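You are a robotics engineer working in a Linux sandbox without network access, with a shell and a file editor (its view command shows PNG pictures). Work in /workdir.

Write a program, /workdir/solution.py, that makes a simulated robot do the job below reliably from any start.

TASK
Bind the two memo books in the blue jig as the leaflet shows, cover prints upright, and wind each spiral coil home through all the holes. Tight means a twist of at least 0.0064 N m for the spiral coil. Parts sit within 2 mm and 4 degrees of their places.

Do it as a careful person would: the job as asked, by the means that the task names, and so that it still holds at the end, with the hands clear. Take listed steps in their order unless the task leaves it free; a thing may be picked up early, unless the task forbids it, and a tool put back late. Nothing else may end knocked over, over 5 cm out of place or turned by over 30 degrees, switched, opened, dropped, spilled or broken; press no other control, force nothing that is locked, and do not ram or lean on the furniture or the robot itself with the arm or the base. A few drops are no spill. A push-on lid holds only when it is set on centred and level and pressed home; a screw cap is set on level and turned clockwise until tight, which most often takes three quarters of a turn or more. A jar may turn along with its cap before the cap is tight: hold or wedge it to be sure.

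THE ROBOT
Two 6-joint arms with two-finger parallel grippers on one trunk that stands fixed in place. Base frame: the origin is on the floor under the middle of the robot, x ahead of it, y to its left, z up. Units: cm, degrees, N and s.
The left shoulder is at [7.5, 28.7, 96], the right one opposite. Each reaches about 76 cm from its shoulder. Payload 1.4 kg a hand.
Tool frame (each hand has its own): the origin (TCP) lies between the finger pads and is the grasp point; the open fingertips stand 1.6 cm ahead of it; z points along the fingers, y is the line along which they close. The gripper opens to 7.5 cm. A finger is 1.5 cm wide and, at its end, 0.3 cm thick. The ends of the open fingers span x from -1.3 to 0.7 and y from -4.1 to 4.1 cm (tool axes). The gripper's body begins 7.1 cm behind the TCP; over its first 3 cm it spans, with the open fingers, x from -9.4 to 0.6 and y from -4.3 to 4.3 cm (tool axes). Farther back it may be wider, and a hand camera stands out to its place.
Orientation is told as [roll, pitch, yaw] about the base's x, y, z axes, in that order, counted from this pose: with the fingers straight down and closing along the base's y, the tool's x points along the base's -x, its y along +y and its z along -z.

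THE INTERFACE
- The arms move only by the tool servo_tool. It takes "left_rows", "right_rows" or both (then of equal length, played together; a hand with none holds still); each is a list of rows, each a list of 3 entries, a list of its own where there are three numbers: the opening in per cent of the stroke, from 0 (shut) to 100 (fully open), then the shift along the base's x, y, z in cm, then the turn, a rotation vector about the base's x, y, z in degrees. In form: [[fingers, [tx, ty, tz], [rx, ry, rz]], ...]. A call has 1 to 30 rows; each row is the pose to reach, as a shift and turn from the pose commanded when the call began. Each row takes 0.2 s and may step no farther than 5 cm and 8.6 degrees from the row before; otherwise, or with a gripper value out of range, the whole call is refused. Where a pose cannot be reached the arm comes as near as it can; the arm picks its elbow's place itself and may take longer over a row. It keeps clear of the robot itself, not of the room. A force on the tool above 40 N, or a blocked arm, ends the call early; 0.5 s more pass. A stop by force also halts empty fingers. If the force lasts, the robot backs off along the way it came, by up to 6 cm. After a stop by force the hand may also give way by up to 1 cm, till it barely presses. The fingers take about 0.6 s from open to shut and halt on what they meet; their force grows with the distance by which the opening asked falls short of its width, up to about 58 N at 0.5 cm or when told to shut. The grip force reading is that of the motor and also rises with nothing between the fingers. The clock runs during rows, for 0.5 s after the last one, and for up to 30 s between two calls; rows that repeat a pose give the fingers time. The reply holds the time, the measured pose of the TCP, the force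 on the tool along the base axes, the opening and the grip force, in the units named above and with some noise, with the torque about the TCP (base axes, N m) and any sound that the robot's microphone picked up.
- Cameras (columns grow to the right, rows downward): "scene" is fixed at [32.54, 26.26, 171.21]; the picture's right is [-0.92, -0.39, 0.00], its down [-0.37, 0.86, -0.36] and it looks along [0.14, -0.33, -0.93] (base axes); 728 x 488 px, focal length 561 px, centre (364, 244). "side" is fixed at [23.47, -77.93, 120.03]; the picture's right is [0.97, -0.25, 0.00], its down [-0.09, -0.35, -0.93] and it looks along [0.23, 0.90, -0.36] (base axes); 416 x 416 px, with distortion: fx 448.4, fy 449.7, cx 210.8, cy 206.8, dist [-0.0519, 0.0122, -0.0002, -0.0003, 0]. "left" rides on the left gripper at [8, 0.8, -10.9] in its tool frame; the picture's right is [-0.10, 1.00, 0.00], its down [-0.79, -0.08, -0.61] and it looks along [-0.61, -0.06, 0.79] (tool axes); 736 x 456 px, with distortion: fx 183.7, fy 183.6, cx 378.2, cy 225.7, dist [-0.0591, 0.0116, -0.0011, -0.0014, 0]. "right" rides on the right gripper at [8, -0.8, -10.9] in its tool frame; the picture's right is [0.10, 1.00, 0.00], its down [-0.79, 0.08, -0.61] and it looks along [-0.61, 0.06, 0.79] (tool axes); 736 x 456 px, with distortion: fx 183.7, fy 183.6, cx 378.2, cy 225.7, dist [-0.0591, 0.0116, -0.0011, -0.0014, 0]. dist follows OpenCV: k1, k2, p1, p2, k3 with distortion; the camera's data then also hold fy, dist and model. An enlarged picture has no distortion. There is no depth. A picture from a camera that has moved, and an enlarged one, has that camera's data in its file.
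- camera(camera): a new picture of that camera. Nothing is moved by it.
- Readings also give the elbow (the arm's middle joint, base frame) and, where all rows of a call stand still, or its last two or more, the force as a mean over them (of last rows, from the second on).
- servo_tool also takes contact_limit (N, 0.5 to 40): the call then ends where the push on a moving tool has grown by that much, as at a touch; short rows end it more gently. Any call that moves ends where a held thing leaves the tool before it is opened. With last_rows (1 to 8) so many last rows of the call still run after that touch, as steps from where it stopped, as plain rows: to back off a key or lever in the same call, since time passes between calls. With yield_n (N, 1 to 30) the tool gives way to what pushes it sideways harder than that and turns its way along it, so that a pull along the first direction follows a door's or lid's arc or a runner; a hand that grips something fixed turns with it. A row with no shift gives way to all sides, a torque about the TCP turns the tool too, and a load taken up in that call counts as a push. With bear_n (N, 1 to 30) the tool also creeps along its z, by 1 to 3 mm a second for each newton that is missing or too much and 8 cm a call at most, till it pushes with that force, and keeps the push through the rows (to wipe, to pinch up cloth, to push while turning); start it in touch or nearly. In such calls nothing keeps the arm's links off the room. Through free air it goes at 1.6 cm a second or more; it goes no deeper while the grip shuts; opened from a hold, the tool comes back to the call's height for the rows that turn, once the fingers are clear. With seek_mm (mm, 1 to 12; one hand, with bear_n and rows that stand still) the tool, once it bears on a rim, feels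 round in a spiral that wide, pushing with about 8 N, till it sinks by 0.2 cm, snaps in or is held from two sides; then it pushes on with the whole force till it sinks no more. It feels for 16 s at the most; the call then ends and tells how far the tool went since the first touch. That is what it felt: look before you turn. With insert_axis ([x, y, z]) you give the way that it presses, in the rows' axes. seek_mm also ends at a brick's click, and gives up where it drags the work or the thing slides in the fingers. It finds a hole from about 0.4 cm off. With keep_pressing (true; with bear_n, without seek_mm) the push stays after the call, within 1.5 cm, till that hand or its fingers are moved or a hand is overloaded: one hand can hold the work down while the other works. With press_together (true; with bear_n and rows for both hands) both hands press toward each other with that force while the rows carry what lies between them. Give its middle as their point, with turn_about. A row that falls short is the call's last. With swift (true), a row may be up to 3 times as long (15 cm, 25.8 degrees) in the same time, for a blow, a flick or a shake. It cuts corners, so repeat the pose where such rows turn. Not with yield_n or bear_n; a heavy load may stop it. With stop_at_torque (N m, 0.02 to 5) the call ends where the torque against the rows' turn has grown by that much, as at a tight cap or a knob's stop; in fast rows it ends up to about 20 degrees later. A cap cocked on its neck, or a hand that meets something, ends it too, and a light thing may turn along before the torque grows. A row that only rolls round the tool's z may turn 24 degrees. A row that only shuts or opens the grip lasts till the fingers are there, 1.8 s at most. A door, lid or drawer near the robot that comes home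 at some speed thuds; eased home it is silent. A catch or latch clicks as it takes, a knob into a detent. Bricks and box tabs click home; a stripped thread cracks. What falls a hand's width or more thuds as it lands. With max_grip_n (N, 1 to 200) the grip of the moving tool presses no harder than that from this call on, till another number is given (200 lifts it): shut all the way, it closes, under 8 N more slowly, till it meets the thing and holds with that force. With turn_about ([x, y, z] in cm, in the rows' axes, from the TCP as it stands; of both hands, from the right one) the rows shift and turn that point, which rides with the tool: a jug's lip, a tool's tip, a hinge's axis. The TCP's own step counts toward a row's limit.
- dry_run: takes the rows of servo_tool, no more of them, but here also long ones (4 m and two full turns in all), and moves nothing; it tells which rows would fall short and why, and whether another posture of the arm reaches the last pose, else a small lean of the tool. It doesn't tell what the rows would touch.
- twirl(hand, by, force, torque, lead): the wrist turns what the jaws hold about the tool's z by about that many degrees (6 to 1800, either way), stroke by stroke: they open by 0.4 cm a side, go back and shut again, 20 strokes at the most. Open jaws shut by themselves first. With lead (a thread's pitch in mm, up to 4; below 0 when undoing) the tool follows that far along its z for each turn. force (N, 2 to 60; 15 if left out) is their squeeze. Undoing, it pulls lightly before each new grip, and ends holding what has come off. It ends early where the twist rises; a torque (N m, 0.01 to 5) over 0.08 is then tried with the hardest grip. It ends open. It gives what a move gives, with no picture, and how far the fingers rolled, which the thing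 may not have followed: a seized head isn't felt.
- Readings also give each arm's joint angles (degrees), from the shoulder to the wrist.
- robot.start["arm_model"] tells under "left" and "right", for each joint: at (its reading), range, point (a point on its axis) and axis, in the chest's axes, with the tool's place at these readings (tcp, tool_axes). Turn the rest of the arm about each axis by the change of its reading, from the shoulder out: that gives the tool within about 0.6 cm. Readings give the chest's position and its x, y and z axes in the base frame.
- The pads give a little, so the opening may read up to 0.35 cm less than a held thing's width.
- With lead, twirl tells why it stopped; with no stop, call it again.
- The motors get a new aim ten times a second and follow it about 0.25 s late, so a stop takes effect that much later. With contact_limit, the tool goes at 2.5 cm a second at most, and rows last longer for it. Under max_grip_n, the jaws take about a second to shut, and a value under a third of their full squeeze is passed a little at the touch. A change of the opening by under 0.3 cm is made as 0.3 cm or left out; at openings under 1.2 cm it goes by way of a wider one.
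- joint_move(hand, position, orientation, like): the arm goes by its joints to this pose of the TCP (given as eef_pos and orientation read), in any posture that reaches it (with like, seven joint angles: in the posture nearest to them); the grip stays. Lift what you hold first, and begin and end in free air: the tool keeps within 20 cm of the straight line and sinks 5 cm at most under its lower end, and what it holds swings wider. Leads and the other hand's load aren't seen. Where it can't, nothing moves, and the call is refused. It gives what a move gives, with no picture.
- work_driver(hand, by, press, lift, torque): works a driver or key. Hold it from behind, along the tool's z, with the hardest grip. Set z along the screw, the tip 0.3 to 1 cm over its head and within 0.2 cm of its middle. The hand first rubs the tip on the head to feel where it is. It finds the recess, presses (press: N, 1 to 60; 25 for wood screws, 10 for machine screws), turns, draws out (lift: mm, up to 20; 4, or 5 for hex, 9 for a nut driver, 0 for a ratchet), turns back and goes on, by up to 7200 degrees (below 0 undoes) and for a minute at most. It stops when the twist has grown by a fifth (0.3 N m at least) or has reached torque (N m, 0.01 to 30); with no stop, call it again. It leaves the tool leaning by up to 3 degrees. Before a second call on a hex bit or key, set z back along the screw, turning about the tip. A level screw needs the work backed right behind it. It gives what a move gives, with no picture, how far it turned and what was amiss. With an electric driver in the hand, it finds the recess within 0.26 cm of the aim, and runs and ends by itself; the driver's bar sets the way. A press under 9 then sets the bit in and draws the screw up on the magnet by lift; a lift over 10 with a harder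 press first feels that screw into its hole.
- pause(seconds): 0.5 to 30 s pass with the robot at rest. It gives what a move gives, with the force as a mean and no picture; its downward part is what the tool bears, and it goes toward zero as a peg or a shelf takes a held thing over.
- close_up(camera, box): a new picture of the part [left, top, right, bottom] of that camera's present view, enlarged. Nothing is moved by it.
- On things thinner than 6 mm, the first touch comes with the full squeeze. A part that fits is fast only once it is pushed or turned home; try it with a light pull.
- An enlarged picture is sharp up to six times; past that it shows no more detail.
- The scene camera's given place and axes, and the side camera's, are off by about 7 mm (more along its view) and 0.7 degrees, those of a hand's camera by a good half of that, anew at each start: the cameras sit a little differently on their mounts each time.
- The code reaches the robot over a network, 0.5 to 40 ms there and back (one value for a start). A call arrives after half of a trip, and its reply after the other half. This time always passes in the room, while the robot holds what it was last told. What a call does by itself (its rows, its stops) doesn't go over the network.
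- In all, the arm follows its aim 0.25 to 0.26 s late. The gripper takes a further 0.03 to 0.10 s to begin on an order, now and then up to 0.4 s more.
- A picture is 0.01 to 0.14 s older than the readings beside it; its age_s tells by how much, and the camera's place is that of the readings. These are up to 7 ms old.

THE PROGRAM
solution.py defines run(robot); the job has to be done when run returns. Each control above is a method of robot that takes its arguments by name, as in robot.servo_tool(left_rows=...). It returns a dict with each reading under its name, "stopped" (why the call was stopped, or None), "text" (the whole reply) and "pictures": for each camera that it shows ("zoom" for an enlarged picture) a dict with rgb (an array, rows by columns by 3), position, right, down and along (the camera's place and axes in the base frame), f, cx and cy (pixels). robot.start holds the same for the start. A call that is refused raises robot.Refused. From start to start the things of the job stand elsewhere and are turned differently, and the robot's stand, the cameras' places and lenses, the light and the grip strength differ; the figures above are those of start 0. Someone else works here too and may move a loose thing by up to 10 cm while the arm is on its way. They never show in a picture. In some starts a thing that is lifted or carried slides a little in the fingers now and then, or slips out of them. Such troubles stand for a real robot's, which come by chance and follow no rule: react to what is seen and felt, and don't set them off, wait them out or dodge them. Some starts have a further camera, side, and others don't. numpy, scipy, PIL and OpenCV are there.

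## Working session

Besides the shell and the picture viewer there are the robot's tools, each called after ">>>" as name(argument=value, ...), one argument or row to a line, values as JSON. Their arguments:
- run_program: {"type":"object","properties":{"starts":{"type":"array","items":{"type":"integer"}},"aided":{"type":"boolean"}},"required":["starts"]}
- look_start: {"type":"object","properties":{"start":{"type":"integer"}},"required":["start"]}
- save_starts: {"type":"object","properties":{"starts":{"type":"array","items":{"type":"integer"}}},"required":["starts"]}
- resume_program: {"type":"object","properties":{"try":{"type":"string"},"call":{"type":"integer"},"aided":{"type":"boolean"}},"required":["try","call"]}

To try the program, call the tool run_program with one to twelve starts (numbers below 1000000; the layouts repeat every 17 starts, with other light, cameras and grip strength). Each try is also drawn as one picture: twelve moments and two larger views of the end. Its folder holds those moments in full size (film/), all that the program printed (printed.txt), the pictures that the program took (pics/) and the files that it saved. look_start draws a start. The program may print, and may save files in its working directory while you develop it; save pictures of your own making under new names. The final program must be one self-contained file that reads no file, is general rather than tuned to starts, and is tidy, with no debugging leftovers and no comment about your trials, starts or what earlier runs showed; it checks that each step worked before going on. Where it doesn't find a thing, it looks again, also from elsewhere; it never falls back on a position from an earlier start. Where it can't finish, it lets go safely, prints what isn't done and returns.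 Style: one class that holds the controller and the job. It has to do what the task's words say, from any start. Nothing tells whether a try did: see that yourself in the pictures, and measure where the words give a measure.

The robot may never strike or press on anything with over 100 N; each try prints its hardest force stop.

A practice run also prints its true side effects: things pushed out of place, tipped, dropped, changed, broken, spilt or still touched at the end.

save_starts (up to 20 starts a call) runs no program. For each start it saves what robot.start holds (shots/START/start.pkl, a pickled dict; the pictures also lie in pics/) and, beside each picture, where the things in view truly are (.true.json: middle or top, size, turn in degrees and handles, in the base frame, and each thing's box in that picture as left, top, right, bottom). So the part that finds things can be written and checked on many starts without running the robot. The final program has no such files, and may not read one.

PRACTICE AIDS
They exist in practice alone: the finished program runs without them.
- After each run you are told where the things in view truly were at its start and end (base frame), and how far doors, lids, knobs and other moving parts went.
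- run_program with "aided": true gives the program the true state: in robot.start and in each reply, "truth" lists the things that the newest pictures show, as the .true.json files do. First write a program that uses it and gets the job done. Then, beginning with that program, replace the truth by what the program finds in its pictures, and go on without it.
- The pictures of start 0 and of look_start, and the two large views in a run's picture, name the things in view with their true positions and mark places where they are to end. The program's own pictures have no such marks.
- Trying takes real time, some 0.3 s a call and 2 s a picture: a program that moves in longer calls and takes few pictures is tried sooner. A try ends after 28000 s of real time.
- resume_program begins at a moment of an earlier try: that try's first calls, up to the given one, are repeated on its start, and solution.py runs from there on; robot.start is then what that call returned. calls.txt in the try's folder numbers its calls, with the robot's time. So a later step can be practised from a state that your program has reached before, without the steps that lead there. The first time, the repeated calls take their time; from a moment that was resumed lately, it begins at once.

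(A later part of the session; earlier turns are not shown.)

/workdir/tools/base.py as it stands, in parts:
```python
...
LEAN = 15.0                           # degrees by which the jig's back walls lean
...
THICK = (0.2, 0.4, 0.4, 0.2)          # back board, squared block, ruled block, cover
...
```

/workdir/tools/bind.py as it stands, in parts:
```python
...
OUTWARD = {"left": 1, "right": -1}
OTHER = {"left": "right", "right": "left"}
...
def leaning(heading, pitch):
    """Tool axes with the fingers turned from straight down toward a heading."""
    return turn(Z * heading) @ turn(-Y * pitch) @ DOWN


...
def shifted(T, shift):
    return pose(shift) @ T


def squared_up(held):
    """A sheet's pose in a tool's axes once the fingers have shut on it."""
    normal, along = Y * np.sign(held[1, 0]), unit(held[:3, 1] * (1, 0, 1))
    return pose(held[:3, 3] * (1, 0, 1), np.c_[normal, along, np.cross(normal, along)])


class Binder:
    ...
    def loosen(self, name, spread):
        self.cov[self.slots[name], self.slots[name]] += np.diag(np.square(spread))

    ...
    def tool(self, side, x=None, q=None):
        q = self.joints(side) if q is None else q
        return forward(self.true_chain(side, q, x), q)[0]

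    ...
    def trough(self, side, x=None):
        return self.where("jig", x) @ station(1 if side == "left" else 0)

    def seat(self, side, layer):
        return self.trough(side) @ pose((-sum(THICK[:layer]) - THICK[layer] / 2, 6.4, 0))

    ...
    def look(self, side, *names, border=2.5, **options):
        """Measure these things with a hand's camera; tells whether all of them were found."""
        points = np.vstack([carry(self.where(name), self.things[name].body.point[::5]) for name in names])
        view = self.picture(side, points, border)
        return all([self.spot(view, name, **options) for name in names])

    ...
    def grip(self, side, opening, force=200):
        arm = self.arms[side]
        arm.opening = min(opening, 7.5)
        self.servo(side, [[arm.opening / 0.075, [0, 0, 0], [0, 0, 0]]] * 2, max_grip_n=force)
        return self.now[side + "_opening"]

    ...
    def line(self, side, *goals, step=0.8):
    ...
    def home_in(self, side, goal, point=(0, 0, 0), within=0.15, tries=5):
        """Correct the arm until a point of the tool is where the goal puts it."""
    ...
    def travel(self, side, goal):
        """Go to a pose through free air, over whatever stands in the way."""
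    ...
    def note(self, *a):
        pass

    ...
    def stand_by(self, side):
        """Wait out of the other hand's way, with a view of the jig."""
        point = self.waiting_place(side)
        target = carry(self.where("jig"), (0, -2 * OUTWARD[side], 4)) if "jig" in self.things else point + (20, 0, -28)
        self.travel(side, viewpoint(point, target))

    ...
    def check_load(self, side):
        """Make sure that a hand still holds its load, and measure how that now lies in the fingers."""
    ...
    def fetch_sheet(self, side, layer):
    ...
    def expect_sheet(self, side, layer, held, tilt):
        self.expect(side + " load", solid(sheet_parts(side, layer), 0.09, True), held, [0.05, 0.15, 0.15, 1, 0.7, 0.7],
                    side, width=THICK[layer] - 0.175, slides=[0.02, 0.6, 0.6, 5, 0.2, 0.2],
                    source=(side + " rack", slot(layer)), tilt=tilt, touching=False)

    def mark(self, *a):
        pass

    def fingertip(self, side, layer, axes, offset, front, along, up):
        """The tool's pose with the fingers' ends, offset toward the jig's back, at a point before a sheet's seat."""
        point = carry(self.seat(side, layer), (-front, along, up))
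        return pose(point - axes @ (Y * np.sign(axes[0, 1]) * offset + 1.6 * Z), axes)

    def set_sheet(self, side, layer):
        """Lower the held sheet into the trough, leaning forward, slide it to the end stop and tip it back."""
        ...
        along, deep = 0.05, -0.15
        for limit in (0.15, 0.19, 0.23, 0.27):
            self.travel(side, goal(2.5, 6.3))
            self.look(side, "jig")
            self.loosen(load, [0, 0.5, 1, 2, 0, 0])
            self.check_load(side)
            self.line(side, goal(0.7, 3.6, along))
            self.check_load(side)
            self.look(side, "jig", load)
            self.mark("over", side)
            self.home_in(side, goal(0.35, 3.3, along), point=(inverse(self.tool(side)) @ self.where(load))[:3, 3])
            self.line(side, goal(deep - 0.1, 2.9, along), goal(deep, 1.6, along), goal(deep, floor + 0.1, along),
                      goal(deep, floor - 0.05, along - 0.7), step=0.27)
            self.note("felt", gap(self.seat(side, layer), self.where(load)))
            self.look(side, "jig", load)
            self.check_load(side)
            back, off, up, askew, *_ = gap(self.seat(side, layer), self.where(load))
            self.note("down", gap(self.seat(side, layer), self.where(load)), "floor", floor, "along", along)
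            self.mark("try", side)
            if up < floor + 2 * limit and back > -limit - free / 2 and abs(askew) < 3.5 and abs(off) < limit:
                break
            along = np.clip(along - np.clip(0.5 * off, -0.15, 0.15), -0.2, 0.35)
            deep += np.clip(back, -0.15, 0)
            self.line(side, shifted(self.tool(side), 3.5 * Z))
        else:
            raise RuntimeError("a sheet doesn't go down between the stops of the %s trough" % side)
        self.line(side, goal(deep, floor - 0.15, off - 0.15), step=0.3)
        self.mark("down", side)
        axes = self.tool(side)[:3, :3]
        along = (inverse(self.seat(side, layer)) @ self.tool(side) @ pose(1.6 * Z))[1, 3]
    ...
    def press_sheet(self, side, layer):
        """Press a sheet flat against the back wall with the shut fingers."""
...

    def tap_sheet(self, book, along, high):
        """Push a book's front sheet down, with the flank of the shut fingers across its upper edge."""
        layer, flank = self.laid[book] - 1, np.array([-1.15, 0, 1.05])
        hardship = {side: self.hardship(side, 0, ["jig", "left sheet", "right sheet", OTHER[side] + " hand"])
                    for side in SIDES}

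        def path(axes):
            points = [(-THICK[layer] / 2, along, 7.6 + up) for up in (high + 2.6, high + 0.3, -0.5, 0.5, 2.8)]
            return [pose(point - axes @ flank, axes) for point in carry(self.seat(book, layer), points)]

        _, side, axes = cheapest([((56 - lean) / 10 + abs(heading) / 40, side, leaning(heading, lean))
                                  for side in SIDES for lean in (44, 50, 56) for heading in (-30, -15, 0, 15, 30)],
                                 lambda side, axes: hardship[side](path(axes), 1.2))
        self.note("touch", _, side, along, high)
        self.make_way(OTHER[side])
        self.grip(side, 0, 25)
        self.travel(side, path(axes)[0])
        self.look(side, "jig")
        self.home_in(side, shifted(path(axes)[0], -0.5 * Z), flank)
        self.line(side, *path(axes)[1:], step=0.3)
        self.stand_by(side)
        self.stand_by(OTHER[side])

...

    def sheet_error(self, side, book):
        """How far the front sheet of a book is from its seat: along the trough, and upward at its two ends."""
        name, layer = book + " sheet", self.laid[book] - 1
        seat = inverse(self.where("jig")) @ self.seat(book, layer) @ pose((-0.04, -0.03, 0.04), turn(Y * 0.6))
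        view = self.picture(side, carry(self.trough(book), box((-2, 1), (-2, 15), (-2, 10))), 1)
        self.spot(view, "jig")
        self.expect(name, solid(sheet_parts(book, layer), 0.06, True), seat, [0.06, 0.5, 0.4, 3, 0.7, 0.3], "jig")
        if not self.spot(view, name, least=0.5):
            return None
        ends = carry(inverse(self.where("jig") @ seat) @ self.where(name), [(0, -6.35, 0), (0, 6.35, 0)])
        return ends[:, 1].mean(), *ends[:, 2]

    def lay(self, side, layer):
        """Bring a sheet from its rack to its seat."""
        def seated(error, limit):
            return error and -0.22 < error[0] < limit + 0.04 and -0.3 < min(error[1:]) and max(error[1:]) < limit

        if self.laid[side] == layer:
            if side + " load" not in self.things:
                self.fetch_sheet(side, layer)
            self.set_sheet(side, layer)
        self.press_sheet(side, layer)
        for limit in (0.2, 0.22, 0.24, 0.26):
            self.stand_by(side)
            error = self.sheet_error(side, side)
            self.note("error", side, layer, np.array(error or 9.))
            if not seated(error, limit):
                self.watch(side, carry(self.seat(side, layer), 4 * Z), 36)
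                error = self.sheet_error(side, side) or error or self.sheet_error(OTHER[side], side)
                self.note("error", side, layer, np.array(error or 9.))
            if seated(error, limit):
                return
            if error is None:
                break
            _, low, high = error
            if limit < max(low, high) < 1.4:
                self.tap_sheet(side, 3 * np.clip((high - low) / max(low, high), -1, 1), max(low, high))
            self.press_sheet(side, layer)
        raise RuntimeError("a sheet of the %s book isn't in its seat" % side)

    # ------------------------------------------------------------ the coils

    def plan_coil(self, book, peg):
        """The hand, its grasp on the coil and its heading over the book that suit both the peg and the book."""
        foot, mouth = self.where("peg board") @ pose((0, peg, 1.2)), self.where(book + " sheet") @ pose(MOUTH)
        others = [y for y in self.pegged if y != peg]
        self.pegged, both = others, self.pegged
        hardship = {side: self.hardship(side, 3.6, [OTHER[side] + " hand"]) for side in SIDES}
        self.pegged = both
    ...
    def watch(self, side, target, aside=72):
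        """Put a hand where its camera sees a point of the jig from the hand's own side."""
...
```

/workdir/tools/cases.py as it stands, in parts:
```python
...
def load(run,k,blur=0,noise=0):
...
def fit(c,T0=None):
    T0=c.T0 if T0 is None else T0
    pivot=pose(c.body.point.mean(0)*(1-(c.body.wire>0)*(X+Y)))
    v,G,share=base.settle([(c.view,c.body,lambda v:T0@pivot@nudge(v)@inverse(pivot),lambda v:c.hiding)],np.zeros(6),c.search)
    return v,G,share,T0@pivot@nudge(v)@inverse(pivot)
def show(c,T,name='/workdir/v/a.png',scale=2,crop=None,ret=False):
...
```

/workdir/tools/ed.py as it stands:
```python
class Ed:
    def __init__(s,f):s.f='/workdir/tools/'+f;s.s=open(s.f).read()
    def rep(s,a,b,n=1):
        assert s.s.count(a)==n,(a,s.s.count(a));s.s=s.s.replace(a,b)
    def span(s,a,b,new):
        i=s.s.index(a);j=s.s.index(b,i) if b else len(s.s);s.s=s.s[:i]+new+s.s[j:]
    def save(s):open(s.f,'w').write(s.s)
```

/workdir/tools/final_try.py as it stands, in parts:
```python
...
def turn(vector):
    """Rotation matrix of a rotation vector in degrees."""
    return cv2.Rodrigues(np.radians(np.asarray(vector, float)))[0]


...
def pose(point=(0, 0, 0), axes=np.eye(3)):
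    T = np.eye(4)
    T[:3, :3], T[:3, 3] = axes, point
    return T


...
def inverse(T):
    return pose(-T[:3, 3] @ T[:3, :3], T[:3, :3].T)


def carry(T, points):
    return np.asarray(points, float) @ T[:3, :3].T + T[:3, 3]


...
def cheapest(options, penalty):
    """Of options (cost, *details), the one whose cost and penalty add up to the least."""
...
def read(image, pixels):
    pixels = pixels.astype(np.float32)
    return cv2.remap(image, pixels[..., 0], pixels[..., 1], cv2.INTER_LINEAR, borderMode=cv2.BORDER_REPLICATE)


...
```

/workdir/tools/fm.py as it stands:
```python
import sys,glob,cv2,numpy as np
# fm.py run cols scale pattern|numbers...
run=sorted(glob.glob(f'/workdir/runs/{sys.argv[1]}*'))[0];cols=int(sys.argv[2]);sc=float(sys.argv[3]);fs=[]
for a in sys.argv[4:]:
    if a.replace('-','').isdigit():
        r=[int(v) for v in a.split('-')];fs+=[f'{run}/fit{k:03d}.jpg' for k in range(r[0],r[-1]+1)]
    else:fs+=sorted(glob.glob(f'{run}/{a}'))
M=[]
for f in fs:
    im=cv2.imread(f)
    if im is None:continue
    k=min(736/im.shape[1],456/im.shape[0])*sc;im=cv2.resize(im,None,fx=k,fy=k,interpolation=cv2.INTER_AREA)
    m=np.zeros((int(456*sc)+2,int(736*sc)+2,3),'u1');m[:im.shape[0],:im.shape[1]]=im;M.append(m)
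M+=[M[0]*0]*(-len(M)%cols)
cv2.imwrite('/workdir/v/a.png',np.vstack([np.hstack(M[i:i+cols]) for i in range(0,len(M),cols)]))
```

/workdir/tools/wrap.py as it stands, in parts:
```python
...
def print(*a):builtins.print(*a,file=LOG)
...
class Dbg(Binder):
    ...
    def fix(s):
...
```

>>> resume_program(
  try="112_start301",
  call=420,
)

```text
start 301: the program crashed; ended at 658 s after 19 calls; force stops 0; side effects: none; picture: runs/119_start301/film.png
truly, at the start (base frame, cm): back board middle [39.5, 26.6, 78.4], turned -96.0 degrees; squared block middle [35.9, 27.0, 78.4], turned -96.0 degrees; ruled block middle [32.3, 27.4, 78.4], turned -96.0 degrees; front cover middle [28.7, 27.7, 78.4], turned -96.0 degrees; back board middle [39.7, -26.0, 78.4], turned -100.0 degrees; squared block middle [36.2, -25.4, 78.4], turned -100.0 degrees; ruled block middle [32.6, -24.8, 78.4], turned -100.0 degrees; front cover middle [29.1, -24.2, 78.4], turned -100.0 degrees; spiral coil middle [36.0, -4.1, 80.1], turned -67.0 degrees; spiral coil middle [39.2, -11.4, 80.1], turned -67.0 degrees; peg board middle [37.6, -7.7, 76.1], turned -67.0 degrees; sheet rack middle [34.1, 27.2, 75.3], turned -96.0 degrees; sheet rack middle [34.4, -25.1, 75.3], turned -100.0 degrees; leaflet middle [64.6, 7.6, 87.3], turned -97.0 degrees
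truly, at the end (base frame, cm): back board middle [47.4, 7.0, 79.3], turned -90.0 degrees; squared block middle [47.1, 7.0, 79.4], turned -90.0 degrees; ruled block middle [46.7, 7.0, 79.5], turned -90.0 degrees; front cover middle [46.4, 7.0, 79.6], turned -90.0 degrees; back board middle [47.3, -8.4, 79.3], turned -90.0 degrees; squared block middle [47.1, -8.3, 79.4], turned -90.0 degrees; ruled block middle [46.7, -8.4, 79.5], turned -90.0 degrees; front cover middle [44.3, -8.7, 80.3], turned -91.0 degrees; spiral coil middle [36.0, -4.1, 80.1], turned -67.0 degrees; spiral coil middle [39.2, -11.4, 80.1], turned -67.0 degrees; peg board middle [37.6, -7.7, 76.1], turned -67.0 degrees; sheet rack middle [34.6, -25.2, 75.3], turned -99.0 degrees; leaflet middle [64.6, 7.6, 87.3], turned -97.0 degrees; sheet rack middle [34.2, 27.1, 75.3], turned -95.0 degrees
Traceback (most recent call last):
  File "solution.py", line 15, in run
    d.pull_sheet(side,.79,.34)
    ~~~~~~~~~~~~^^^^^^^^^^^^^^
  File "/workdir/tools/bind.py", line 736, in pull_sheet
    raise RuntimeError("the %s hand has missed the edge of its sheet" % side)
RuntimeError: the right hand has missed the edge of its sheet
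```

```bash
cd /workdir; grep -v -E "travel" runs/119_start301/log.txt | cut -c1-170; python3 tools/fm.py 119_start301 3 0.75 'p4*.png'
```

```text
   plan pull 0.03 [-10, 28] -4.8
   drive 422 False [-19.82  -6.26  19.88 -18.92  -7.08  20.12] [2.2, 2.2, 2.1]
   drive 424 False [-0.67 -4.69  9.44  0.45 -4.7   9.96] [-5.4, -0.5, -0.6]
   fit227 r jig [ 0.05  0.01  0.06 -0.11 -0.32  0.02] sd [0.02 0.04 0.06 0.21 0.21 0.08] share 0.64 surprise 1 
   drive 428 False [-0.47 -4.69  9.05  0.65 -4.71  9.59] [1.9, 0.5, 7.5]
   drive 430 True [-0.46 -4.7   9.05  0.66 -4.71  9.59] [2.6, -1.8, 8.6]
   drive 431 True [-0.42 -4.68  9.12  0.69 -4.69  9.66] [1.6, -3.1, 9.2]
   drive 432 True [-0.47 -4.7   9.03  0.65 -4.71  9.57] [2.2, -2.5, 10.3]
   drive 433 True [-0.47 -4.69  9.03  0.64 -4.7   9.57] [-1.2, -4.0, 9.2]
   drive 434 True [-0.47 -4.69  9.03  0.65 -4.7   9.57] [0.4, -0.4, 9.8]
   drive 435 False [-0.45 -4.68  8.99  0.65 -4.7   9.55] [-1.6, -2.6, 13.0]
   landed [-0.87 -0.93 -1.42  1.8  -0.79 -0.72]
   pinch 0.0
   drive 438 False [ 0.16 -4.42  8.72  1.26 -4.44  9.28] [-0.2, 0.2, -3.3]
   pinch 0.0
```

View /workdir/v/a.png

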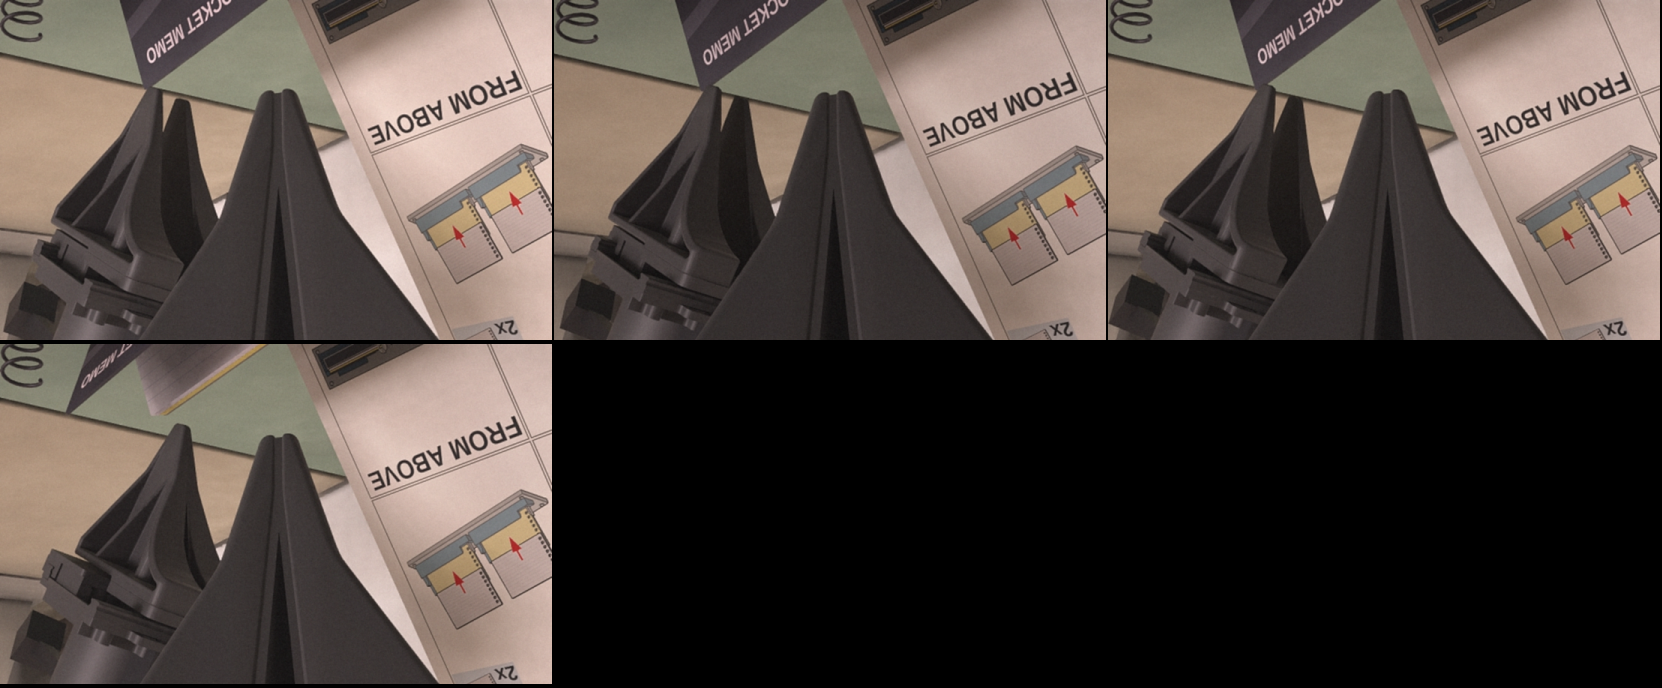

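```bash
cd /workdir/tools; python3 - <<'E'
from ed import Ed
e=Ed('bind.py')
s=open('bind.py').read()
a=s.index("    def tap_sheet(");b=s.index("    def sheet_error(")
s=s[:a]+'''    def touch_top(self, side, along, opening, behind):
        """Set the rear fingertip down on top of a book, behind its front sheet's middle; gives its tilt and height."""
        layer, corner = self.laid[side] - 1, np.array([0.49, 0, 1.6])
        hardship = self.hardship(side, opening, ["jig", side + " sheet", OTHER[side] + " hand"])

        def at(up, tilt, lean):
            axes = turn(Y * tilt) @ leaning(-90 * OUTWARD[side], lean)
            return self.fingertip(side, layer, axes, opening / 2, -behind, along, 7.6 + up) @ pose(-corner * X)

        def penalty(*slant):
            return hardship([at(0, *slant), at(3.2, *slant), shifted(at(0, *slant), (-2, 0, 6))])

        _, *slant = cheapest([(abs(tilt + 10) / 8 + abs(lean - 28) / 25, tilt, lean)
                              for tilt, lean in product((-10, -14, -18, -22, -26), (36, 28, 20, 10, 0))], penalty)
        self.note("touch", _, slant, along, opening)
        self.stand_by(side)
        self.grip(side, opening)
        self.travel(side, at(3.2, *slant))
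        self.look(side, "jig")
        self.line(side, at(2.3, *slant), step=0.4)
        self.home_in(side, at(2.1, *slant), corner)
        self.line(side, at(-0.4, *slant), step=0.25)
        short = carry(self.tool(side), corner) - carry(at(0, *slant), corner)
        self.note("landed", short @ self.trough(side)[:3, :3])
        return slant[0], short @ self.trough(side)[:3, 2]

    def reseat_sheet(self, side, low, high):
        """Take a front sheet out again by the strip of it that stands above the others, or push a slight one down."""
        layer, along = self.laid[side] - 1, 4.8 * np.clip((high - low) / 0.3, -1, 1)
        slight, upward = max(low, high) < 0.35, self.trough(side)[:3, 2]
        tilt, short = self.touch_top(side, along, *((0, 0) if slight else (1.6, THICK[layer] / 2 + 0.35)))
        if slight or short > max(low, high) - 0.2:
            return self.line(side, shifted(self.tool(side), 3.5 * upward), step=0.4)
        strip = pose((0, along, 7.6))
        sheet = self.seat(side, layer) @ pose(Z * (low + high) / 2, turn(X * np.degrees((high - low) / 12.7)))
        held = squared_up(inverse(self.tool(side)) @ sheet @ strip) @ inverse(strip)
        self.note("pinch", self.grip(side, 0, 50))
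        self.line(side, shifted(self.tool(side), upward), step=0.25)
        self.note("pinch", self.now[side + "_opening"])
        if not THICK[layer] - 0.185 < self.now[side + "_opening"] < THICK[layer] + 0.15:
            raise RuntimeError("the %s hand has missed the edge of its sheet" % side)
        self.things.pop(side + " sheet", None)
        self.laid[side] = layer
        self.expect_sheet(side, layer, held, tilt)
        free = self.seat(side, layer) @ pose(1.8 * Z, turn(Y * (tilt - LEAN))) @ inverse(held)
        self.line(side, free, shifted(free, (-0.3, 0, 3)), step=0.4)
        self.note("pinch", self.now[side + "_opening"])
        self.mark("pulled", side)

'''+s[b:]
a=s.index("        if self.laid[side] == layer:\n            if side + \" load\"");b=s.index("    # ------------------------------------------------------------ the coils")
s=s[:a]+'''        for limit in (0.2, 0.22, 0.24, 0.26):
            if self.laid[side] == layer:
                if side + " load" not in self.things:
                    self.fetch_sheet(side, layer)
                self.set_sheet(side, layer)
            self.press_sheet(side, layer)
            self.stand_by(side)
            error = self.sheet_error(side, side)
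            self.note("error", side, layer, np.array(error or 9.))
            if seated(error, limit):
                return
            self.watch(side, carry(self.seat(side, layer), 4 * Z), 36)
            second = self.sheet_error(side, side) or error or self.sheet_error(OTHER[side], side)
            self.note("error", side, layer, np.array(second or 9.))
            if seated(second, limit):
                return
            if second is None:
                break
            _, low, high = error or second
            if limit < max(low, high) < 1.6:
                self.reseat_sheet(side, low, high)
        raise RuntimeError("a sheet of the %s book isn't in its seat" % side)

'''+s[b:]
open('bind.py','w').write(s)
E
cd ..; cat > solution.py <<'E'
import sys; sys.path.insert(0,'/workdir/tools')
from wrap import *
def run(robot):
    t=robot.start['time']
    side='left' if t<500 else 'right'
    d=Dbg(robot,'/workdir/runs/'+('107_start220/state294.pkl' if t<500 else '112_start322/state324.pkl' if t<600 else '112_start301/state420.pkl')).fix()
    d.cases=True
    d.lay(side,3)
E
```

```text
(no output)
```

>>> resume_program(
  try="112_start301",
  call=420,
)

```text
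start 301: the program ran to its end; ended at 709 s after 44 calls; force stops 0; side effects: none; picture: runs/120_start301/film.png
truly, at the start (base frame, cm): back board middle [39.5, 26.6, 78.4], turned -96.0 degrees; squared block middle [35.9, 27.0, 78.4], turned -96.0 degrees; ruled block middle [32.3, 27.4, 78.4], turned -96.0 degrees; front cover middle [28.7, 27.7, 78.4], turned -96.0 degrees; back board middle [39.7, -26.0, 78.4], turned -100.0 degrees; squared block middle [36.2, -25.4, 78.4], turned -100.0 degrees; ruled block middle [32.6, -24.8, 78.4], turned -100.0 degrees; front cover middle [29.1, -24.2, 78.4], turned -100.0 degrees; spiral coil middle [36.0, -4.1, 80.1], turned -67.0 degrees; spiral coil middle [39.2, -11.4, 80.1], turned -67.0 degrees; peg board middle [37.6, -7.7, 76.1], turned -67.0 degrees; sheet rack middle [34.1, 27.2, 75.3], turned -96.0 degrees; sheet rack middle [34.4, -25.1, 75.3], turned -100.0 degrees; leaflet middle [64.6, 7.6, 87.3], turned -97.0 degrees
truly, at the end (base frame, cm): back board middle [47.4, 7.0, 79.3], turned -90.0 degrees; squared block middle [47.1, 7.0, 79.4], turned -90.0 degrees; ruled block middle [46.7, 7.0, 79.5], turned -90.0 degrees; front cover middle [46.4, 7.0, 79.6], turned -90.0 degrees; back board middle [47.3, -8.4, 79.3], turned -90.0 degrees; squared block middle [47.1, -8.4, 79.4], turned -90.0 degrees; ruled block middle [46.7, -8.4, 79.5], turned -90.0 degrees; front cover middle [46.4, -8.4, 79.6], turned -90.0 degrees; spiral coil middle [36.0, -4.1, 80.1], turned -67.0 degrees; spiral coil middle [39.2, -11.4, 80.1], turned -67.0 degrees; sheet rack middle [34.6, -25.2, 75.3], turned -99.0 degrees; sheet rack middle [34.2, 27.1, 75.3], turned -95.0 degrees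; peg board middle [37.6, -7.7, 76.1], turned -67.0 degrees; leaflet middle [64.6, 7.6, 87.3], turned -97.0 degrees
```

>>> resume_program(
  try="107_start220",
  call=305,
)

```text
start 220: the program crashed; ended at 521 s after 24 calls; force stops 0; side effects: w coil cover0 is still touched; picture: runs/121_start220/film.png
truly, at the start (base frame, cm): back board middle [43.5, 35.6, 78.4], turned -60.0 degrees; squared block middle [40.4, 33.8, 78.4], turned -60.0 degrees; ruled block middle [37.3, 32.0, 78.4], turned -60.0 degrees; front cover middle [34.1, 30.2, 78.4], turned -60.0 degrees; back board middle [40.2, -15.4, 78.4], turned -112.0 degrees; squared block middle [36.9, -14.0, 78.4], turned -112.0 degrees; ruled block middle [33.6, -12.7, 78.4], turned -112.0 degrees; front cover middle [30.2, -11.3, 78.4], turned -112.0 degrees; spiral coil middle [30.9, 18.9, 80.1], turned -56.0 degrees; spiral coil middle [35.3, 12.2, 80.1], turned -56.0 degrees; sheet rack middle [38.8, 32.9, 75.3], turned -60.0 degrees; sheet rack middle [35.2, -13.4, 75.3], turned -112.0 degrees; peg board middle [33.1, 15.5, 76.1], turned -56.0 degrees; parts bin middle [12.0, 64.0, 109.3], turned 0.0 degrees
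truly, at the end (base frame, cm): back board middle [52.3, 17.0, 79.4], turned -91.0 degrees; squared block middle [52.0, 17.0, 79.4], turned -91.0 degrees; ruled block middle [51.6, 17.0, 79.5], turned -91.0 degrees; front cover middle [48.8, 17.2, 86.4], turned -91.0 degrees; back board middle [52.4, 1.6, 79.3], turned -90.0 degrees; squared block middle [52.1, 1.6, 79.4], turned -90.0 degrees; ruled block middle [51.7, 1.6, 79.5], turned -90.0 degrees; front cover middle [30.1, -11.3, 78.4], turned -112.0 degrees; spiral coil middle [30.9, 18.9, 80.1], turned -56.0 degrees; spiral coil middle [35.3, 12.2, 80.1], turned -56.0 degrees; peg board middle [33.1, 15.5, 76.1], turned -56.0 degrees; leaflet middle [70.0, 7.1, 87.3], turned -90.0 degrees; sheet rack middle [35.1, -13.4, 75.3], turned -112.0 degrees; sheet rack middle [38.9, 33.0, 75.3], turned -59.0 degrees
Traceback (most recent call last):
  File "solution.py", line 8, in run
    d.lay(side,3)
    ~~~~~^^^^^^^^
  File "/workdir/tools/bind.py", line 752, in lay
    self.set_sheet(side, layer)
    ~~~~~~~~~~~~~~^^^^^^^^^^^^^
  File "/workdir/tools/bind.py", line 625, in set_sheet
    self.check_load(side)
    ~~~~~~~~~~~~~~~^^^^^^
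  File "/workdir/tools/bind.py", line 529, in check_load
    raise RuntimeError("the %s hand's load isn't to be seen" % side)
RuntimeError: the left hand's load isn't to be seen
```

```bash
cd /workdir; for r in 120_start301 121_start220; do grep -v -E " jig |travel" runs/$r/log.txt | cut -c1-150; tail -1 runs/$r/printed.txt; done
```

```text
   plan press 1.43 [14, 5, -1.5]
== pressed right call 426 t=643.0
   fit229 r right sheet [ 0.06 -0.19  0.57 -2.05 -0.34 -0.62] sd [0.85 0.45 0.37 1.17 1.59 2.56] share 0.86 surprise 7 
   error right 3 [-0.33  0.79  0.34]
   watch 0.5 [36, 12, 12]
   fit231 r right sheet [ 0.07 -0.26 -1.04 -1.82 -0.28 -0.55] sd [1.08 0.58 0.17 0.64 1.17 4.02] share 0.68 surprise 11 
   error right 3 [-0.38 -0.83 -1.23]
   touch 0.03 [-10, 28] -4.8 1.6
   landed [0.23 0.1  0.06]
   pinch 0.07
   pinch 0.03
   pinch 0.03
== pulled right call 440 t=673.5
   fit235 l right load [ 0.   -0.57 -0.01 -1.67 -0.3   0.04] sd [0.07 0.13 0.09 0.26 0.21 0.14] share 0.99 surprise 2 
   fit237 l right load [ 0.05 -0.01 -0.06  0.03 -0.06 -0.11] sd [0.08 0.14 0.12 0.31 0.22 0.16] share 0.91 surprise 0 
   fit239 r right load [-0.03 -0.03 -0.02  0.02 -0.06 -0.16] sd [0.1  1.4  1.75 4.14 0.6  0.31] share 0.57 surprise 1 
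== over right call 448 t=679.5
   felt [ -0.01  -0.04   0.68   0.75 -24.87   0.5 ]
   second fit 0.15 0.4 0.57 [-0.01 -0.   -0.   -0.07  1.39 -0.02]
   fit241 r right load [-0.01 -0.   -0.   -0.07  1.39 -0.02] sd [0.54 4.47 4.47 4.47 0.58 4.45] share 0.57 surprise 24 
   fit243 l right load [ 0.01 -0.   -0.01 -0.01 -0.   -0.1 ] sd [0.13 0.25 0.2  1.92 1.1  0.24] share 0.69 surprise 0 
   fit244 l right load [-0.01  0.05 -1.94  0.6   0.23 -0.02] sd [1.02 1.97 1.38 2.27 1.25 1.65] share 0.77 surprise 10 BAD
   down [ -0.04   0.01   0.67   0.87 -24.7    0.44] floor 0.6 along 0.05
== try right call 453 t=686.2
== down right call 454 t=687.6
== laid right call 456 t=692.5
   plan press 1.47 [14, 5, -1.5]
== pressed right call 462 t=704.7
   fit247 r right sheet [ 0.02 -0.   -0.07 -0.02  0.78  0.34] sd [0.72 0.38 0.32 1.12 1.69 2.29] share 0.80 surprise 2 
   error right 3 [-0.01 -0.06 -0.07]
   plan press 0.09 [14, 28, 0]
== pressed left call 300 t=482.7
   fit135 l left sheet [-0.13  0.12  0.65 -1.9  -0.28 -1.4 ] sd [0.12 0.05 0.05 0.22 0.61 0.49] share 0.89 surprise 19 
   error left 3 [-0.01  0.84  0.43]
   watch 0.0 [36, 12, 8]
   fit137 l left sheet [-0.19  0.19  0.59 -2.43 -0.9  -0.71] sd [0.26 0.15 0.06 0.23 0.64 1.06] share 0.88 surprise 11 
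   error left 3 [0.01 0.85 0.3 ]
   touch 0.0 [-10, 28] -4.8 1.6
   landed [0.25 0.08 0.35]
   pinch 0.05
   pinch 0.02
   pinch 0.02
== pulled left call 316 t=519.5
RuntimeError: the left hand's load isn't to be seen
```

```bash
cd /workdir/tools; export OMP_NUM_THREADS=1 OPENBLAS_NUM_THREADS=1; python3 - <<'E'
from ed import Ed
e=Ed('bind.py')
e.rep('self.note("pinch", self.grip(side, 0, 50))','self.note("pinch", self.grip(side, 0, 25))')
e.rep('THICK[layer] - 0.185 < self.now','THICK[layer] - 0.175 < self.now')
e.save()
from cases import *
ims=[]
for k in (243,229,231):
    c=load('120_start301',k)
    v,G,s,T=fit(c);print(k,v,s,c.view.grain,c.view.level)
    im=show(c,c.T0 if k!=229 else T,scale=1,ret=True)
    raw=((c.view.rgb/255.)**.55*255).astype('u1')
    ims.append(np.vstack([im,raw]))
h=max(i.shape[0] for i in ims)
cv2.imwrite('/workdir/v/a.png',np.hstack([np.pad(i,((0,h-i.shape[0]),(0,0),(0,0))) for i in ims])[...,::-1])
E
```

```text
243 [ 0.01 -0.   -0.01 -0.01 -0.   -0.1 ] 0.6896551724137931 2.6138158 115.06432
229 [ 0.06 -0.19  0.57 -2.05 -0.34 -0.62] 0.8571428571428571 3.0061033 145.84494
231 [ 0.07 -0.26 -1.04 -1.82 -0.28 -0.55] 0.6829268292682927 2.8788843 135.20804
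```

View /workdir/v/a.png

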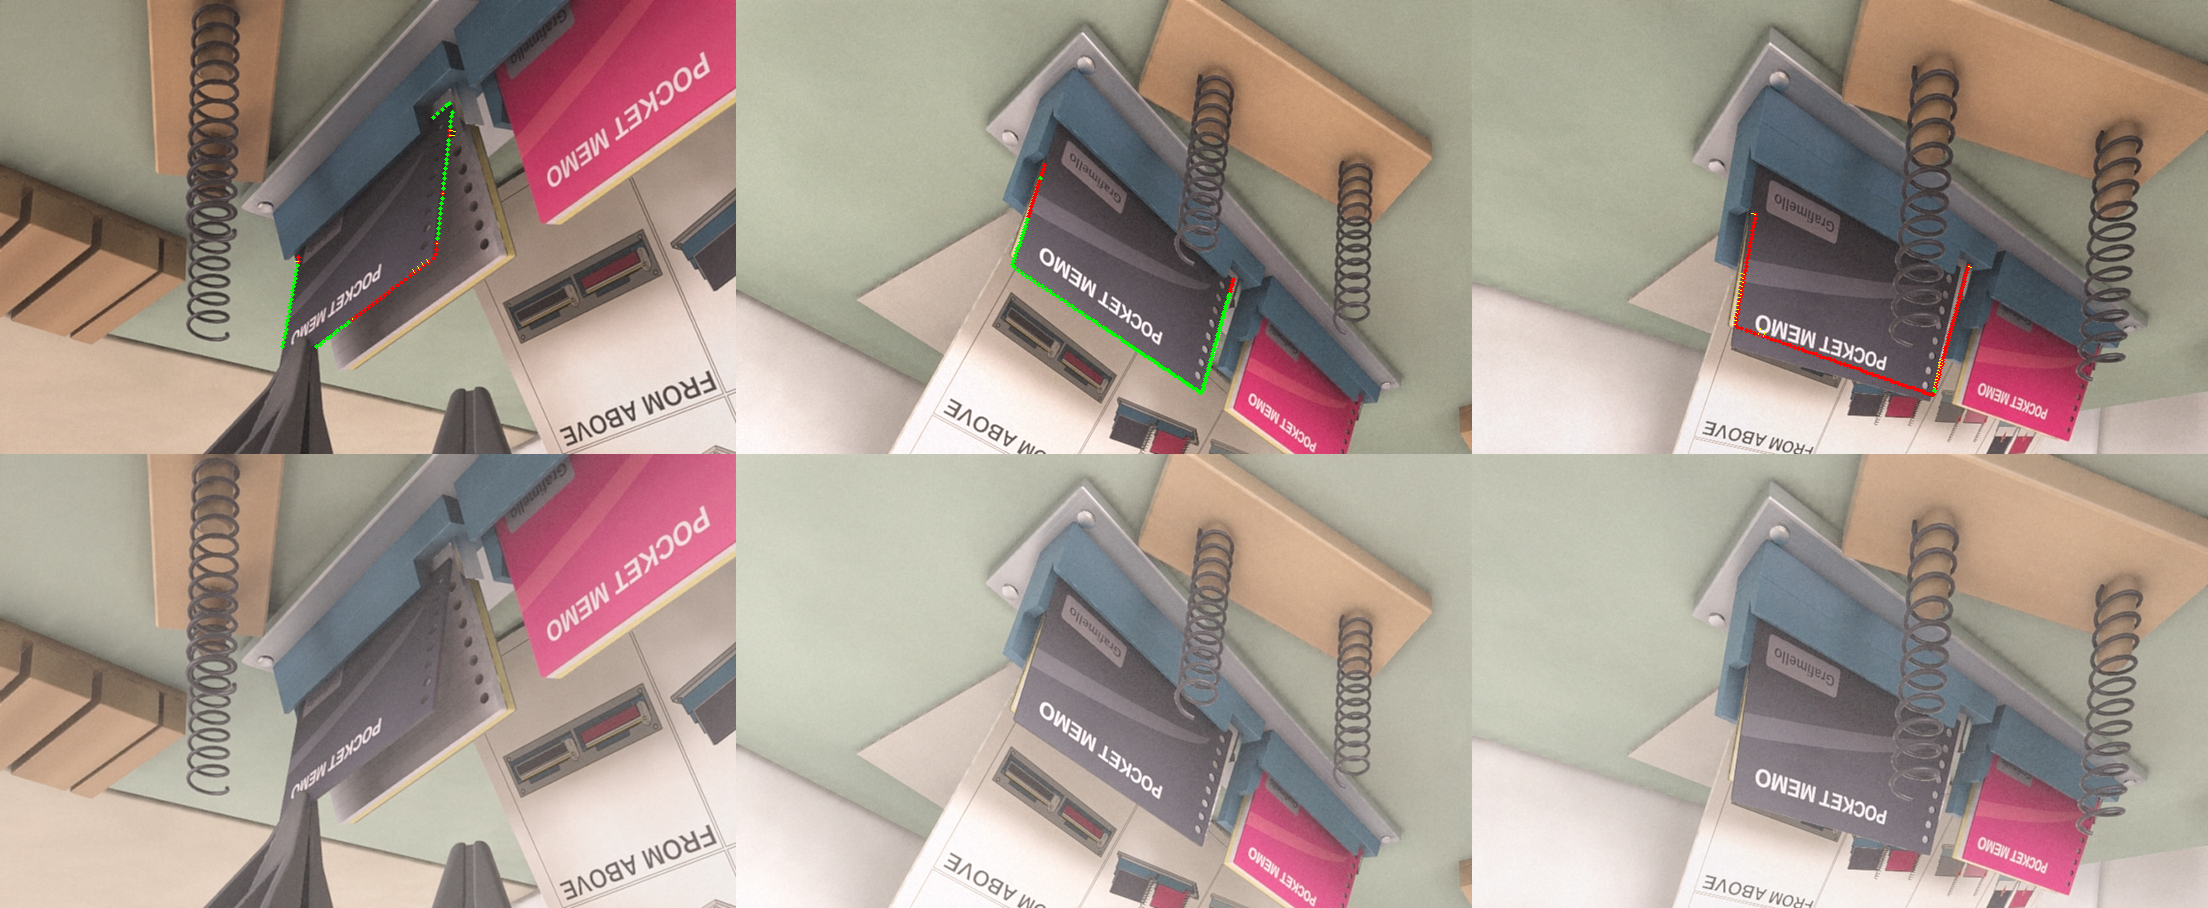

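```bash
cd /workdir/tools; python3 - <<'E'
from ed import Ed
e=Ed('bind.py')
e.rep('''            self.look(side, "jig", load)
            self.check_load(side)
            back, off, up''','''            self.look(side, "jig")
            self.loosen(load, [0.02, 0.1, 0.1, 2, 0.2, 0.2])
            self.look(OTHER[side], "jig", load, border=1, near=[1, 1, 1, 5, 5, 5])
            back, off, up''')
e.rep("along = np.clip(along - np.clip(0.5 * off, -0.15, 0.15), -0.2, 0.35)","along = np.clip(along - np.clip(askew if abs(askew) > 2.5 else off / 2, -0.15, 0.15), -0.2, 0.35)")
e.rep("        return ends[:, 1].mean(), *ends[:, 2]\n","        return (ends[:, 1].mean(), *ends[:, 2]) if ends[:, 2].min() > -0.3 else None\n")
e.rep("            return error and -0.22 < error[0] < limit + 0.04 and -0.3 < min(error[1:]) and max(error[1:]) < limit","            return error and -0.22 < error[0] < limit + 0.04 and max(error[1:]) < limit")
e.save()
E
cd ..; sed -n '/def set_sheet/,/def press_sheet/p' tools/bind.py | sed -n 14,48p
```

```text
        along, deep = 0.05, -0.15
        for limit in (0.15, 0.19, 0.23, 0.27):
            self.travel(side, goal(2.5, 6.3))
            self.look(side, "jig")
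            self.loosen(load, [0, 0.5, 1, 2, 0, 0])
            self.check_load(side)
            self.line(side, goal(0.7, 3.6, along))
            self.check_load(side)
            self.look(side, "jig", load)
            self.mark("over", side)
            self.home_in(side, goal(0.35, 3.3, along), point=(inverse(self.tool(side)) @ self.where(load))[:3, 3])
            self.line(side, goal(deep - 0.1, 2.9, along), goal(deep, 1.6, along), goal(deep, floor + 0.1, along),
                      goal(deep, floor - 0.05, along - 0.7), step=0.27)
            self.note("felt", gap(self.seat(side, layer), self.where(load)))
            self.look(side, "jig")
            self.loosen(load, [0.02, 0.1, 0.1, 2, 0.2, 0.2])
            self.look(OTHER[side], "jig", load, border=1, near=[1, 1, 1, 5, 5, 5])
            back, off, up, askew, *_ = gap(self.seat(side, layer), self.where(load))
            self.note("down", gap(self.seat(side, layer), self.where(load)), "floor", floor, "along", along)
            self.mark("try", side)
            if up < floor + 2 * limit and back > -limit - free / 2 and abs(askew) < 3.5 and abs(off) < limit:
                break
            along = np.clip(along - np.clip(askew if abs(askew) > 2.5 else off / 2, -0.15, 0.15), -0.2, 0.35)
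            deep += np.clip(back, -0.15, 0)
            self.line(side, shifted(self.tool(side), 3.5 * Z))
        else:
            raise RuntimeError("a sheet doesn't go down between the stops of the %s trough" % side)
        self.line(side, goal(deep, floor - 0.15, off - 0.15), step=0.3)
        self.mark("down", side)
        axes = self.tool(side)[:3, :3]
        along = (inverse(self.seat(side, layer)) @ self.tool(side) @ pose(1.6 * Z))[1, 3]
        self.grip(side, 1.25)
        del self.things[load]
        self.laid[side] = layer + 1
        arc = [(thick / 2 + r * np.sin(a), r * np.cos(a))
```

>>> resume_program(
  try="107_start220",
  call=305,
)

```text
start 220: the program ran to its end; ended at 560 s after 52 calls; force stops 0; side effects: none; picture: runs/122_start220/film.png
truly, at the start (base frame, cm): back board middle [43.5, 35.6, 78.4], turned -60.0 degrees; squared block middle [40.4, 33.8, 78.4], turned -60.0 degrees; ruled block middle [37.3, 32.0, 78.4], turned -60.0 degrees; front cover middle [34.1, 30.2, 78.4], turned -60.0 degrees; back board middle [40.2, -15.4, 78.4], turned -112.0 degrees; squared block middle [36.9, -14.0, 78.4], turned -112.0 degrees; ruled block middle [33.6, -12.7, 78.4], turned -112.0 degrees; front cover middle [30.2, -11.3, 78.4], turned -112.0 degrees; spiral coil middle [30.9, 18.9, 80.1], turned -56.0 degrees; spiral coil middle [35.3, 12.2, 80.1], turned -56.0 degrees; sheet rack middle [38.8, 32.9, 75.3], turned -60.0 degrees; sheet rack middle [35.2, -13.4, 75.3], turned -112.0 degrees; peg board middle [33.1, 15.5, 76.1], turned -56.0 degrees; parts bin middle [12.0, 64.0, 109.3], turned 0.0 degrees
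truly, at the end (base frame, cm): back board middle [52.4, 17.0, 79.3], turned -90.0 degrees; squared block middle [52.1, 17.0, 79.4], turned -90.0 degrees; ruled block middle [51.7, 17.0, 79.5], turned -90.0 degrees; front cover middle [51.4, 17.0, 79.6], turned -90.0 degrees; back board middle [52.4, 1.6, 79.3], turned -90.0 degrees; squared block middle [52.1, 1.6, 79.4], turned -90.0 degrees; ruled block middle [51.7, 1.6, 79.5], turned -90.0 degrees; front cover middle [30.1, -11.3, 78.4], turned -112.0 degrees; spiral coil middle [30.9, 18.9, 80.1], turned -56.0 degrees; spiral coil middle [35.3, 12.2, 80.1], turned -56.0 degrees; sheet rack middle [35.1, -13.4, 75.3], turned -112.0 degrees; sheet rack middle [38.9, 33.0, 75.3], turned -59.0 degrees; peg board middle [33.1, 15.5, 76.1], turned -56.0 degrees; parts bin middle [12.0, 64.0, 109.3], turned 0.0 degrees; leaflet middle [70.0, 7.1, 87.3], turned -90.0 degrees
```

```bash
cd /workdir; for r in 122_start220; do grep -v -E " l jig |travel" runs/$r/log.txt | cut -c1-150; tail -1 runs/$r/printed.txt; done
```

```text
   plan press 0.09 [14, 28, 0]
== pressed left call 300 t=482.6
   fit135 l left sheet [-0.13  0.11  0.65 -1.88 -0.24 -1.38] sd [0.12 0.05 0.05 0.22 0.6  0.48] share 0.89 surprise 19 
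   error left 3 [-0.01  0.84  0.43]
   watch 0.0 [36, 12, 8]
   fit137 l left sheet [-0.19  0.19  0.59 -2.45 -0.96 -0.69] sd [0.31 0.18 0.07 0.26 0.68 1.28] share 0.88 surprise 11 
   error left 3 [0.01 0.85 0.3 ]
   touch 0.0 [-10, 28] -4.8 1.6
   landed [0.22 0.23 0.04]
   pinch 0.07
   pinch 0.05
   pinch 0.05
== pulled left call 318 t=521.5
   fit140 r jig [ 0.11  0.03  0.13  0.02 -0.07  0.1 ] sd [0.22 0.18 0.18 0.26 0.81 0.45] share 0.73 surprise 1 
   fit141 r left load [ 0.06  0.04 -0.08  0.07  0.08  0.11] sd [0.08 0.1  0.08 0.3  0.23 0.21] share 0.99 surprise 0 
   fit142 r jig [-0.01  0.01 -0.01 -0.02  0.01  0.07] sd [0.12 0.1  0.11 0.16 0.49 0.23] share 0.77 surprise 0 
   fit143 r left load [ 0.01  0.09 -0.07 -0.   -0.03  0.1 ] sd [0.07 0.09 0.08 0.27 0.2  0.16] share 1.00 surprise 0 
   fit145 l left load [-0.06 -0.04  0.01 -0.11  0.1   0.01] sd [0.11 2.21 1.29 2.94 0.74 0.31] share 0.95 surprise 1 
== over left call 326 t=527.2
   felt [  0.1   -0.15   0.56   0.7  -24.61   0.25]
   second fit 0.15 0.5 0.75 [-0.04 -0.54  0.18  0.01 -0.99 -0.12]
   fit147 r jig [-0.05 -0.06 -0.03  0.04  0.09 -0.13] sd [0.04 0.03 0.04 0.13 0.51 0.14] share 0.74 surprise 4 
   fit148 r left load [ 0.   -0.04 -0.04  0.31  0.12 -0.02] sd [1.09 1.36 1.05 2.   1.54 1.98] share 1.00 surprise 0 
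   down [  0.18   0.08   0.43   1.21 -24.39   0.6 ] floor 0.6 along 0.05
== try left call 335 t=538.2
      true (array([-1.3 , -0.05,  0.77]), 'belief', array([-2.49, -0.  ,  0.09]))
== down left call 336 t=539.8
== laid left call 338 t=544.6
   plan press 0.06 [14, 28, 0]
== pressed left call 344 t=555.5
   fit151 l left sheet [-0.04  0.07 -0.04  0.19 -0.08 -0.21] sd [0.65 0.28 0.2  0.74 1.88 2.12] share 0.97 surprise 1 
   error left 3 [ 0.08 -0.07 -0.03]
```

```bash
cd /workdir/runs; grep -l -E "left the tool" */log.txt */printed.txt 2>/dev/null | sed 's/\/.*//' | sort -u | tr '\n' ' '; echo; for d in $(grep -l -E "left the tool" 0[5-9]*/log.txt 1*/log.txt 2>/dev/null | sed 's/\/.*//' | sort -u); do echo "-- $d"; grep -B40 -m1 "left the tool" $d/log.txt | grep -E "^==|left the" | tail -3 | cut -c1-150; done; grep -l -i -E "dropped|thud" */printed.txt */log.txt 2>/dev/null | sed 's/\/.*//' | sort -u | tr '\n' ' '
```

```text
061_start20 062_start20 077_start118 112_start303 
-- 061_start20
== closing right call 190 t=319.5
== lifted right call 192 t=324.1
   call 193 servo_tool STOP stopped in row 13 (right hand): the held thing left the tool; the commanded pose is now the measured one st position: [-0.
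-- 062_start20
   call 201 servo_tool STOP stopped in row 3 (right hand): the held thing left the tool; the commanded pose is now the measured one est position: [-0.
-- 077_start118
== closing right call 203 t=335.7
== lifted right call 205 t=340.9
   call 206 servo_tool STOP stopped in row 7 (right hand): the held thing left the tool; the commanded pose is now the measured one  position: [-0.01,
-- 112_start303
== wound right call 524 t=1035.9
   call 536 servo_tool STOP stopped in row 19 (right hand): the held thing left the tool; the commanded pose is now the measured one 0]
```

```bash
cd /workdir/runs; grep -A6 -m1 "left the tool" 061_start20/log.txt | cut -c1-170; grep -A8 -m1 "left the tool" 077_start118/log.txt | cut -c1-170; grep -B6 -A4 -m1 "left the tool" 112_start303/log.txt | cut -c1-170;  ls 077_start118/film 061_start20/film | tr '\n' ' '; python3 - <<'E'
import cv2,glob,numpy as np
ims=[cv2.resize(cv2.imread(sorted(glob.glob(f'/workdir/runs/{r}/film/*'))[-1]),(728,488)) for r in('061_start20','077_start118')]
cv2.imwrite('/workdir/v/a.png',np.hstack(ims))
E
```

```text
   call 193 servo_tool STOP stopped in row 13 (right hand): the held thing left the tool; the commanded pose is now the measured one st position: [-0.0, 0.0, 96.01]
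chest axes: [[1.0, 0.0, 0.0], [0.0, 1.0, 0.0], [0.0, 0.0, 1.0]]
stopped in row 13 (right hand): the held thing left the tool; the commanded pose is now the measured one
   call 193 servo_tool SHORT stopped in row 13 (right hand): the held thing left the tool; the commanded pose is now the measured one
   TROUBLE the right arm didn't get through a move
   travel left room 7.23 need 2.0 0 0 q [  1.49 -20.63 118.94  54.03  66.5  -32.73]
   travel right room 7.62 need 2.0 0 0 q [ 41.8   -7.62 110.01  41.16  89.38   2.89]
   call 206 servo_tool STOP stopped in row 7 (right hand): the held thing left the tool; the commanded pose is now the measured one  position: [-0.01, -0.01, 96.01]
chest axes: [[1.0, 0.0, 0.0], [0.0, 1.0, 0.0], [0.0, 0.0, 1.0]]
stopped in row 7 (right hand): the held thing left the tool; the commanded pose is now the measured one
   call 206 servo_tool SHORT stopped in row 7 (right hand): the held thing left the tool; the commanded pose is now the measured one
   TROUBLE the right arm didn't get through a move
   travel left room 7.24 need 2.0 0 0 q [  1.46 -20.73 118.92  53.11  65.7  -35.06]
   travel right room 8.67 need 2.0 0 0 q [ 41.75  -6.53 108.5   41.95  89.1    2.23]
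   travel right room 10.38 need 2.0 0 0 q [42.05 15.79 78.56 79.79 95.14 43.4 ]
   fit98 r jig [-0.11 -0.26 -0.28 -0.36  0.23 -0.09] sd [0.19 0.07 0.22 0.81 2.31 0.73] share 0.55 surprise 0 
== wound right call 524 t=1035.9
   fit272 r right sheet [-0.02  0.04 -0.   -0.02 -0.08  0.06] sd [2.56 3.52 0.26 0.45 0.52 4.42] share 0.78 surprise 0 
   fit273 r right coil [ 0.    0.   -0.   -0.1  -0.04 -0.  ] sd [0.03 0.06 0.01 0.72 0.51 4.47] share 0.69 surprise 0 
   wind 528 down 0.00 
   fit274 r right sheet [-0.05  0.07  0.01  0.13 -0.    0.11] sd [2.51 3.49 0.29 0.53 0.97 4.4 ] share 0.76 surprise 2 
   fit275 r right coil [ 0.02  0.05  0.01 -0.05 -0.37  0.03] sd [0.04 0.06 0.01 0.72 0.55 4.47] share 0.62 surprise 2 
   call 536 servo_tool STOP stopped in row 19 (right hand): the held thing left the tool; the commanded pose is now the measured one 0]
chest axes: [[1.0, 0.0, 0.0], [0.0, 1.0, 0.0], [0.0, 0.0, 1.0]]
head pan, tilt: [16.0, 62.4]
stopped in row 19 (right hand): the held thing left the tool; the commanded pose is now the measured one
   call 536 servo_tool SHORT stopped in row 19 (right hand): the held thing left the tool; the commanded pose is now the measured one
077_start118/film: 00_0s.png 01_24s.png 02_51s.png 03_76s.png 04_101s.png 05_119s.png 06_152s.png 07_180s.png 08_230s.png 09_291s.png 10_343s.png 11_426s.png ls: cannot access '061_start20/film': No such file or directory
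Traceback (most recent call last):
  File "<stdin>", line 2, in <module>
IndexError: list index out of range
```

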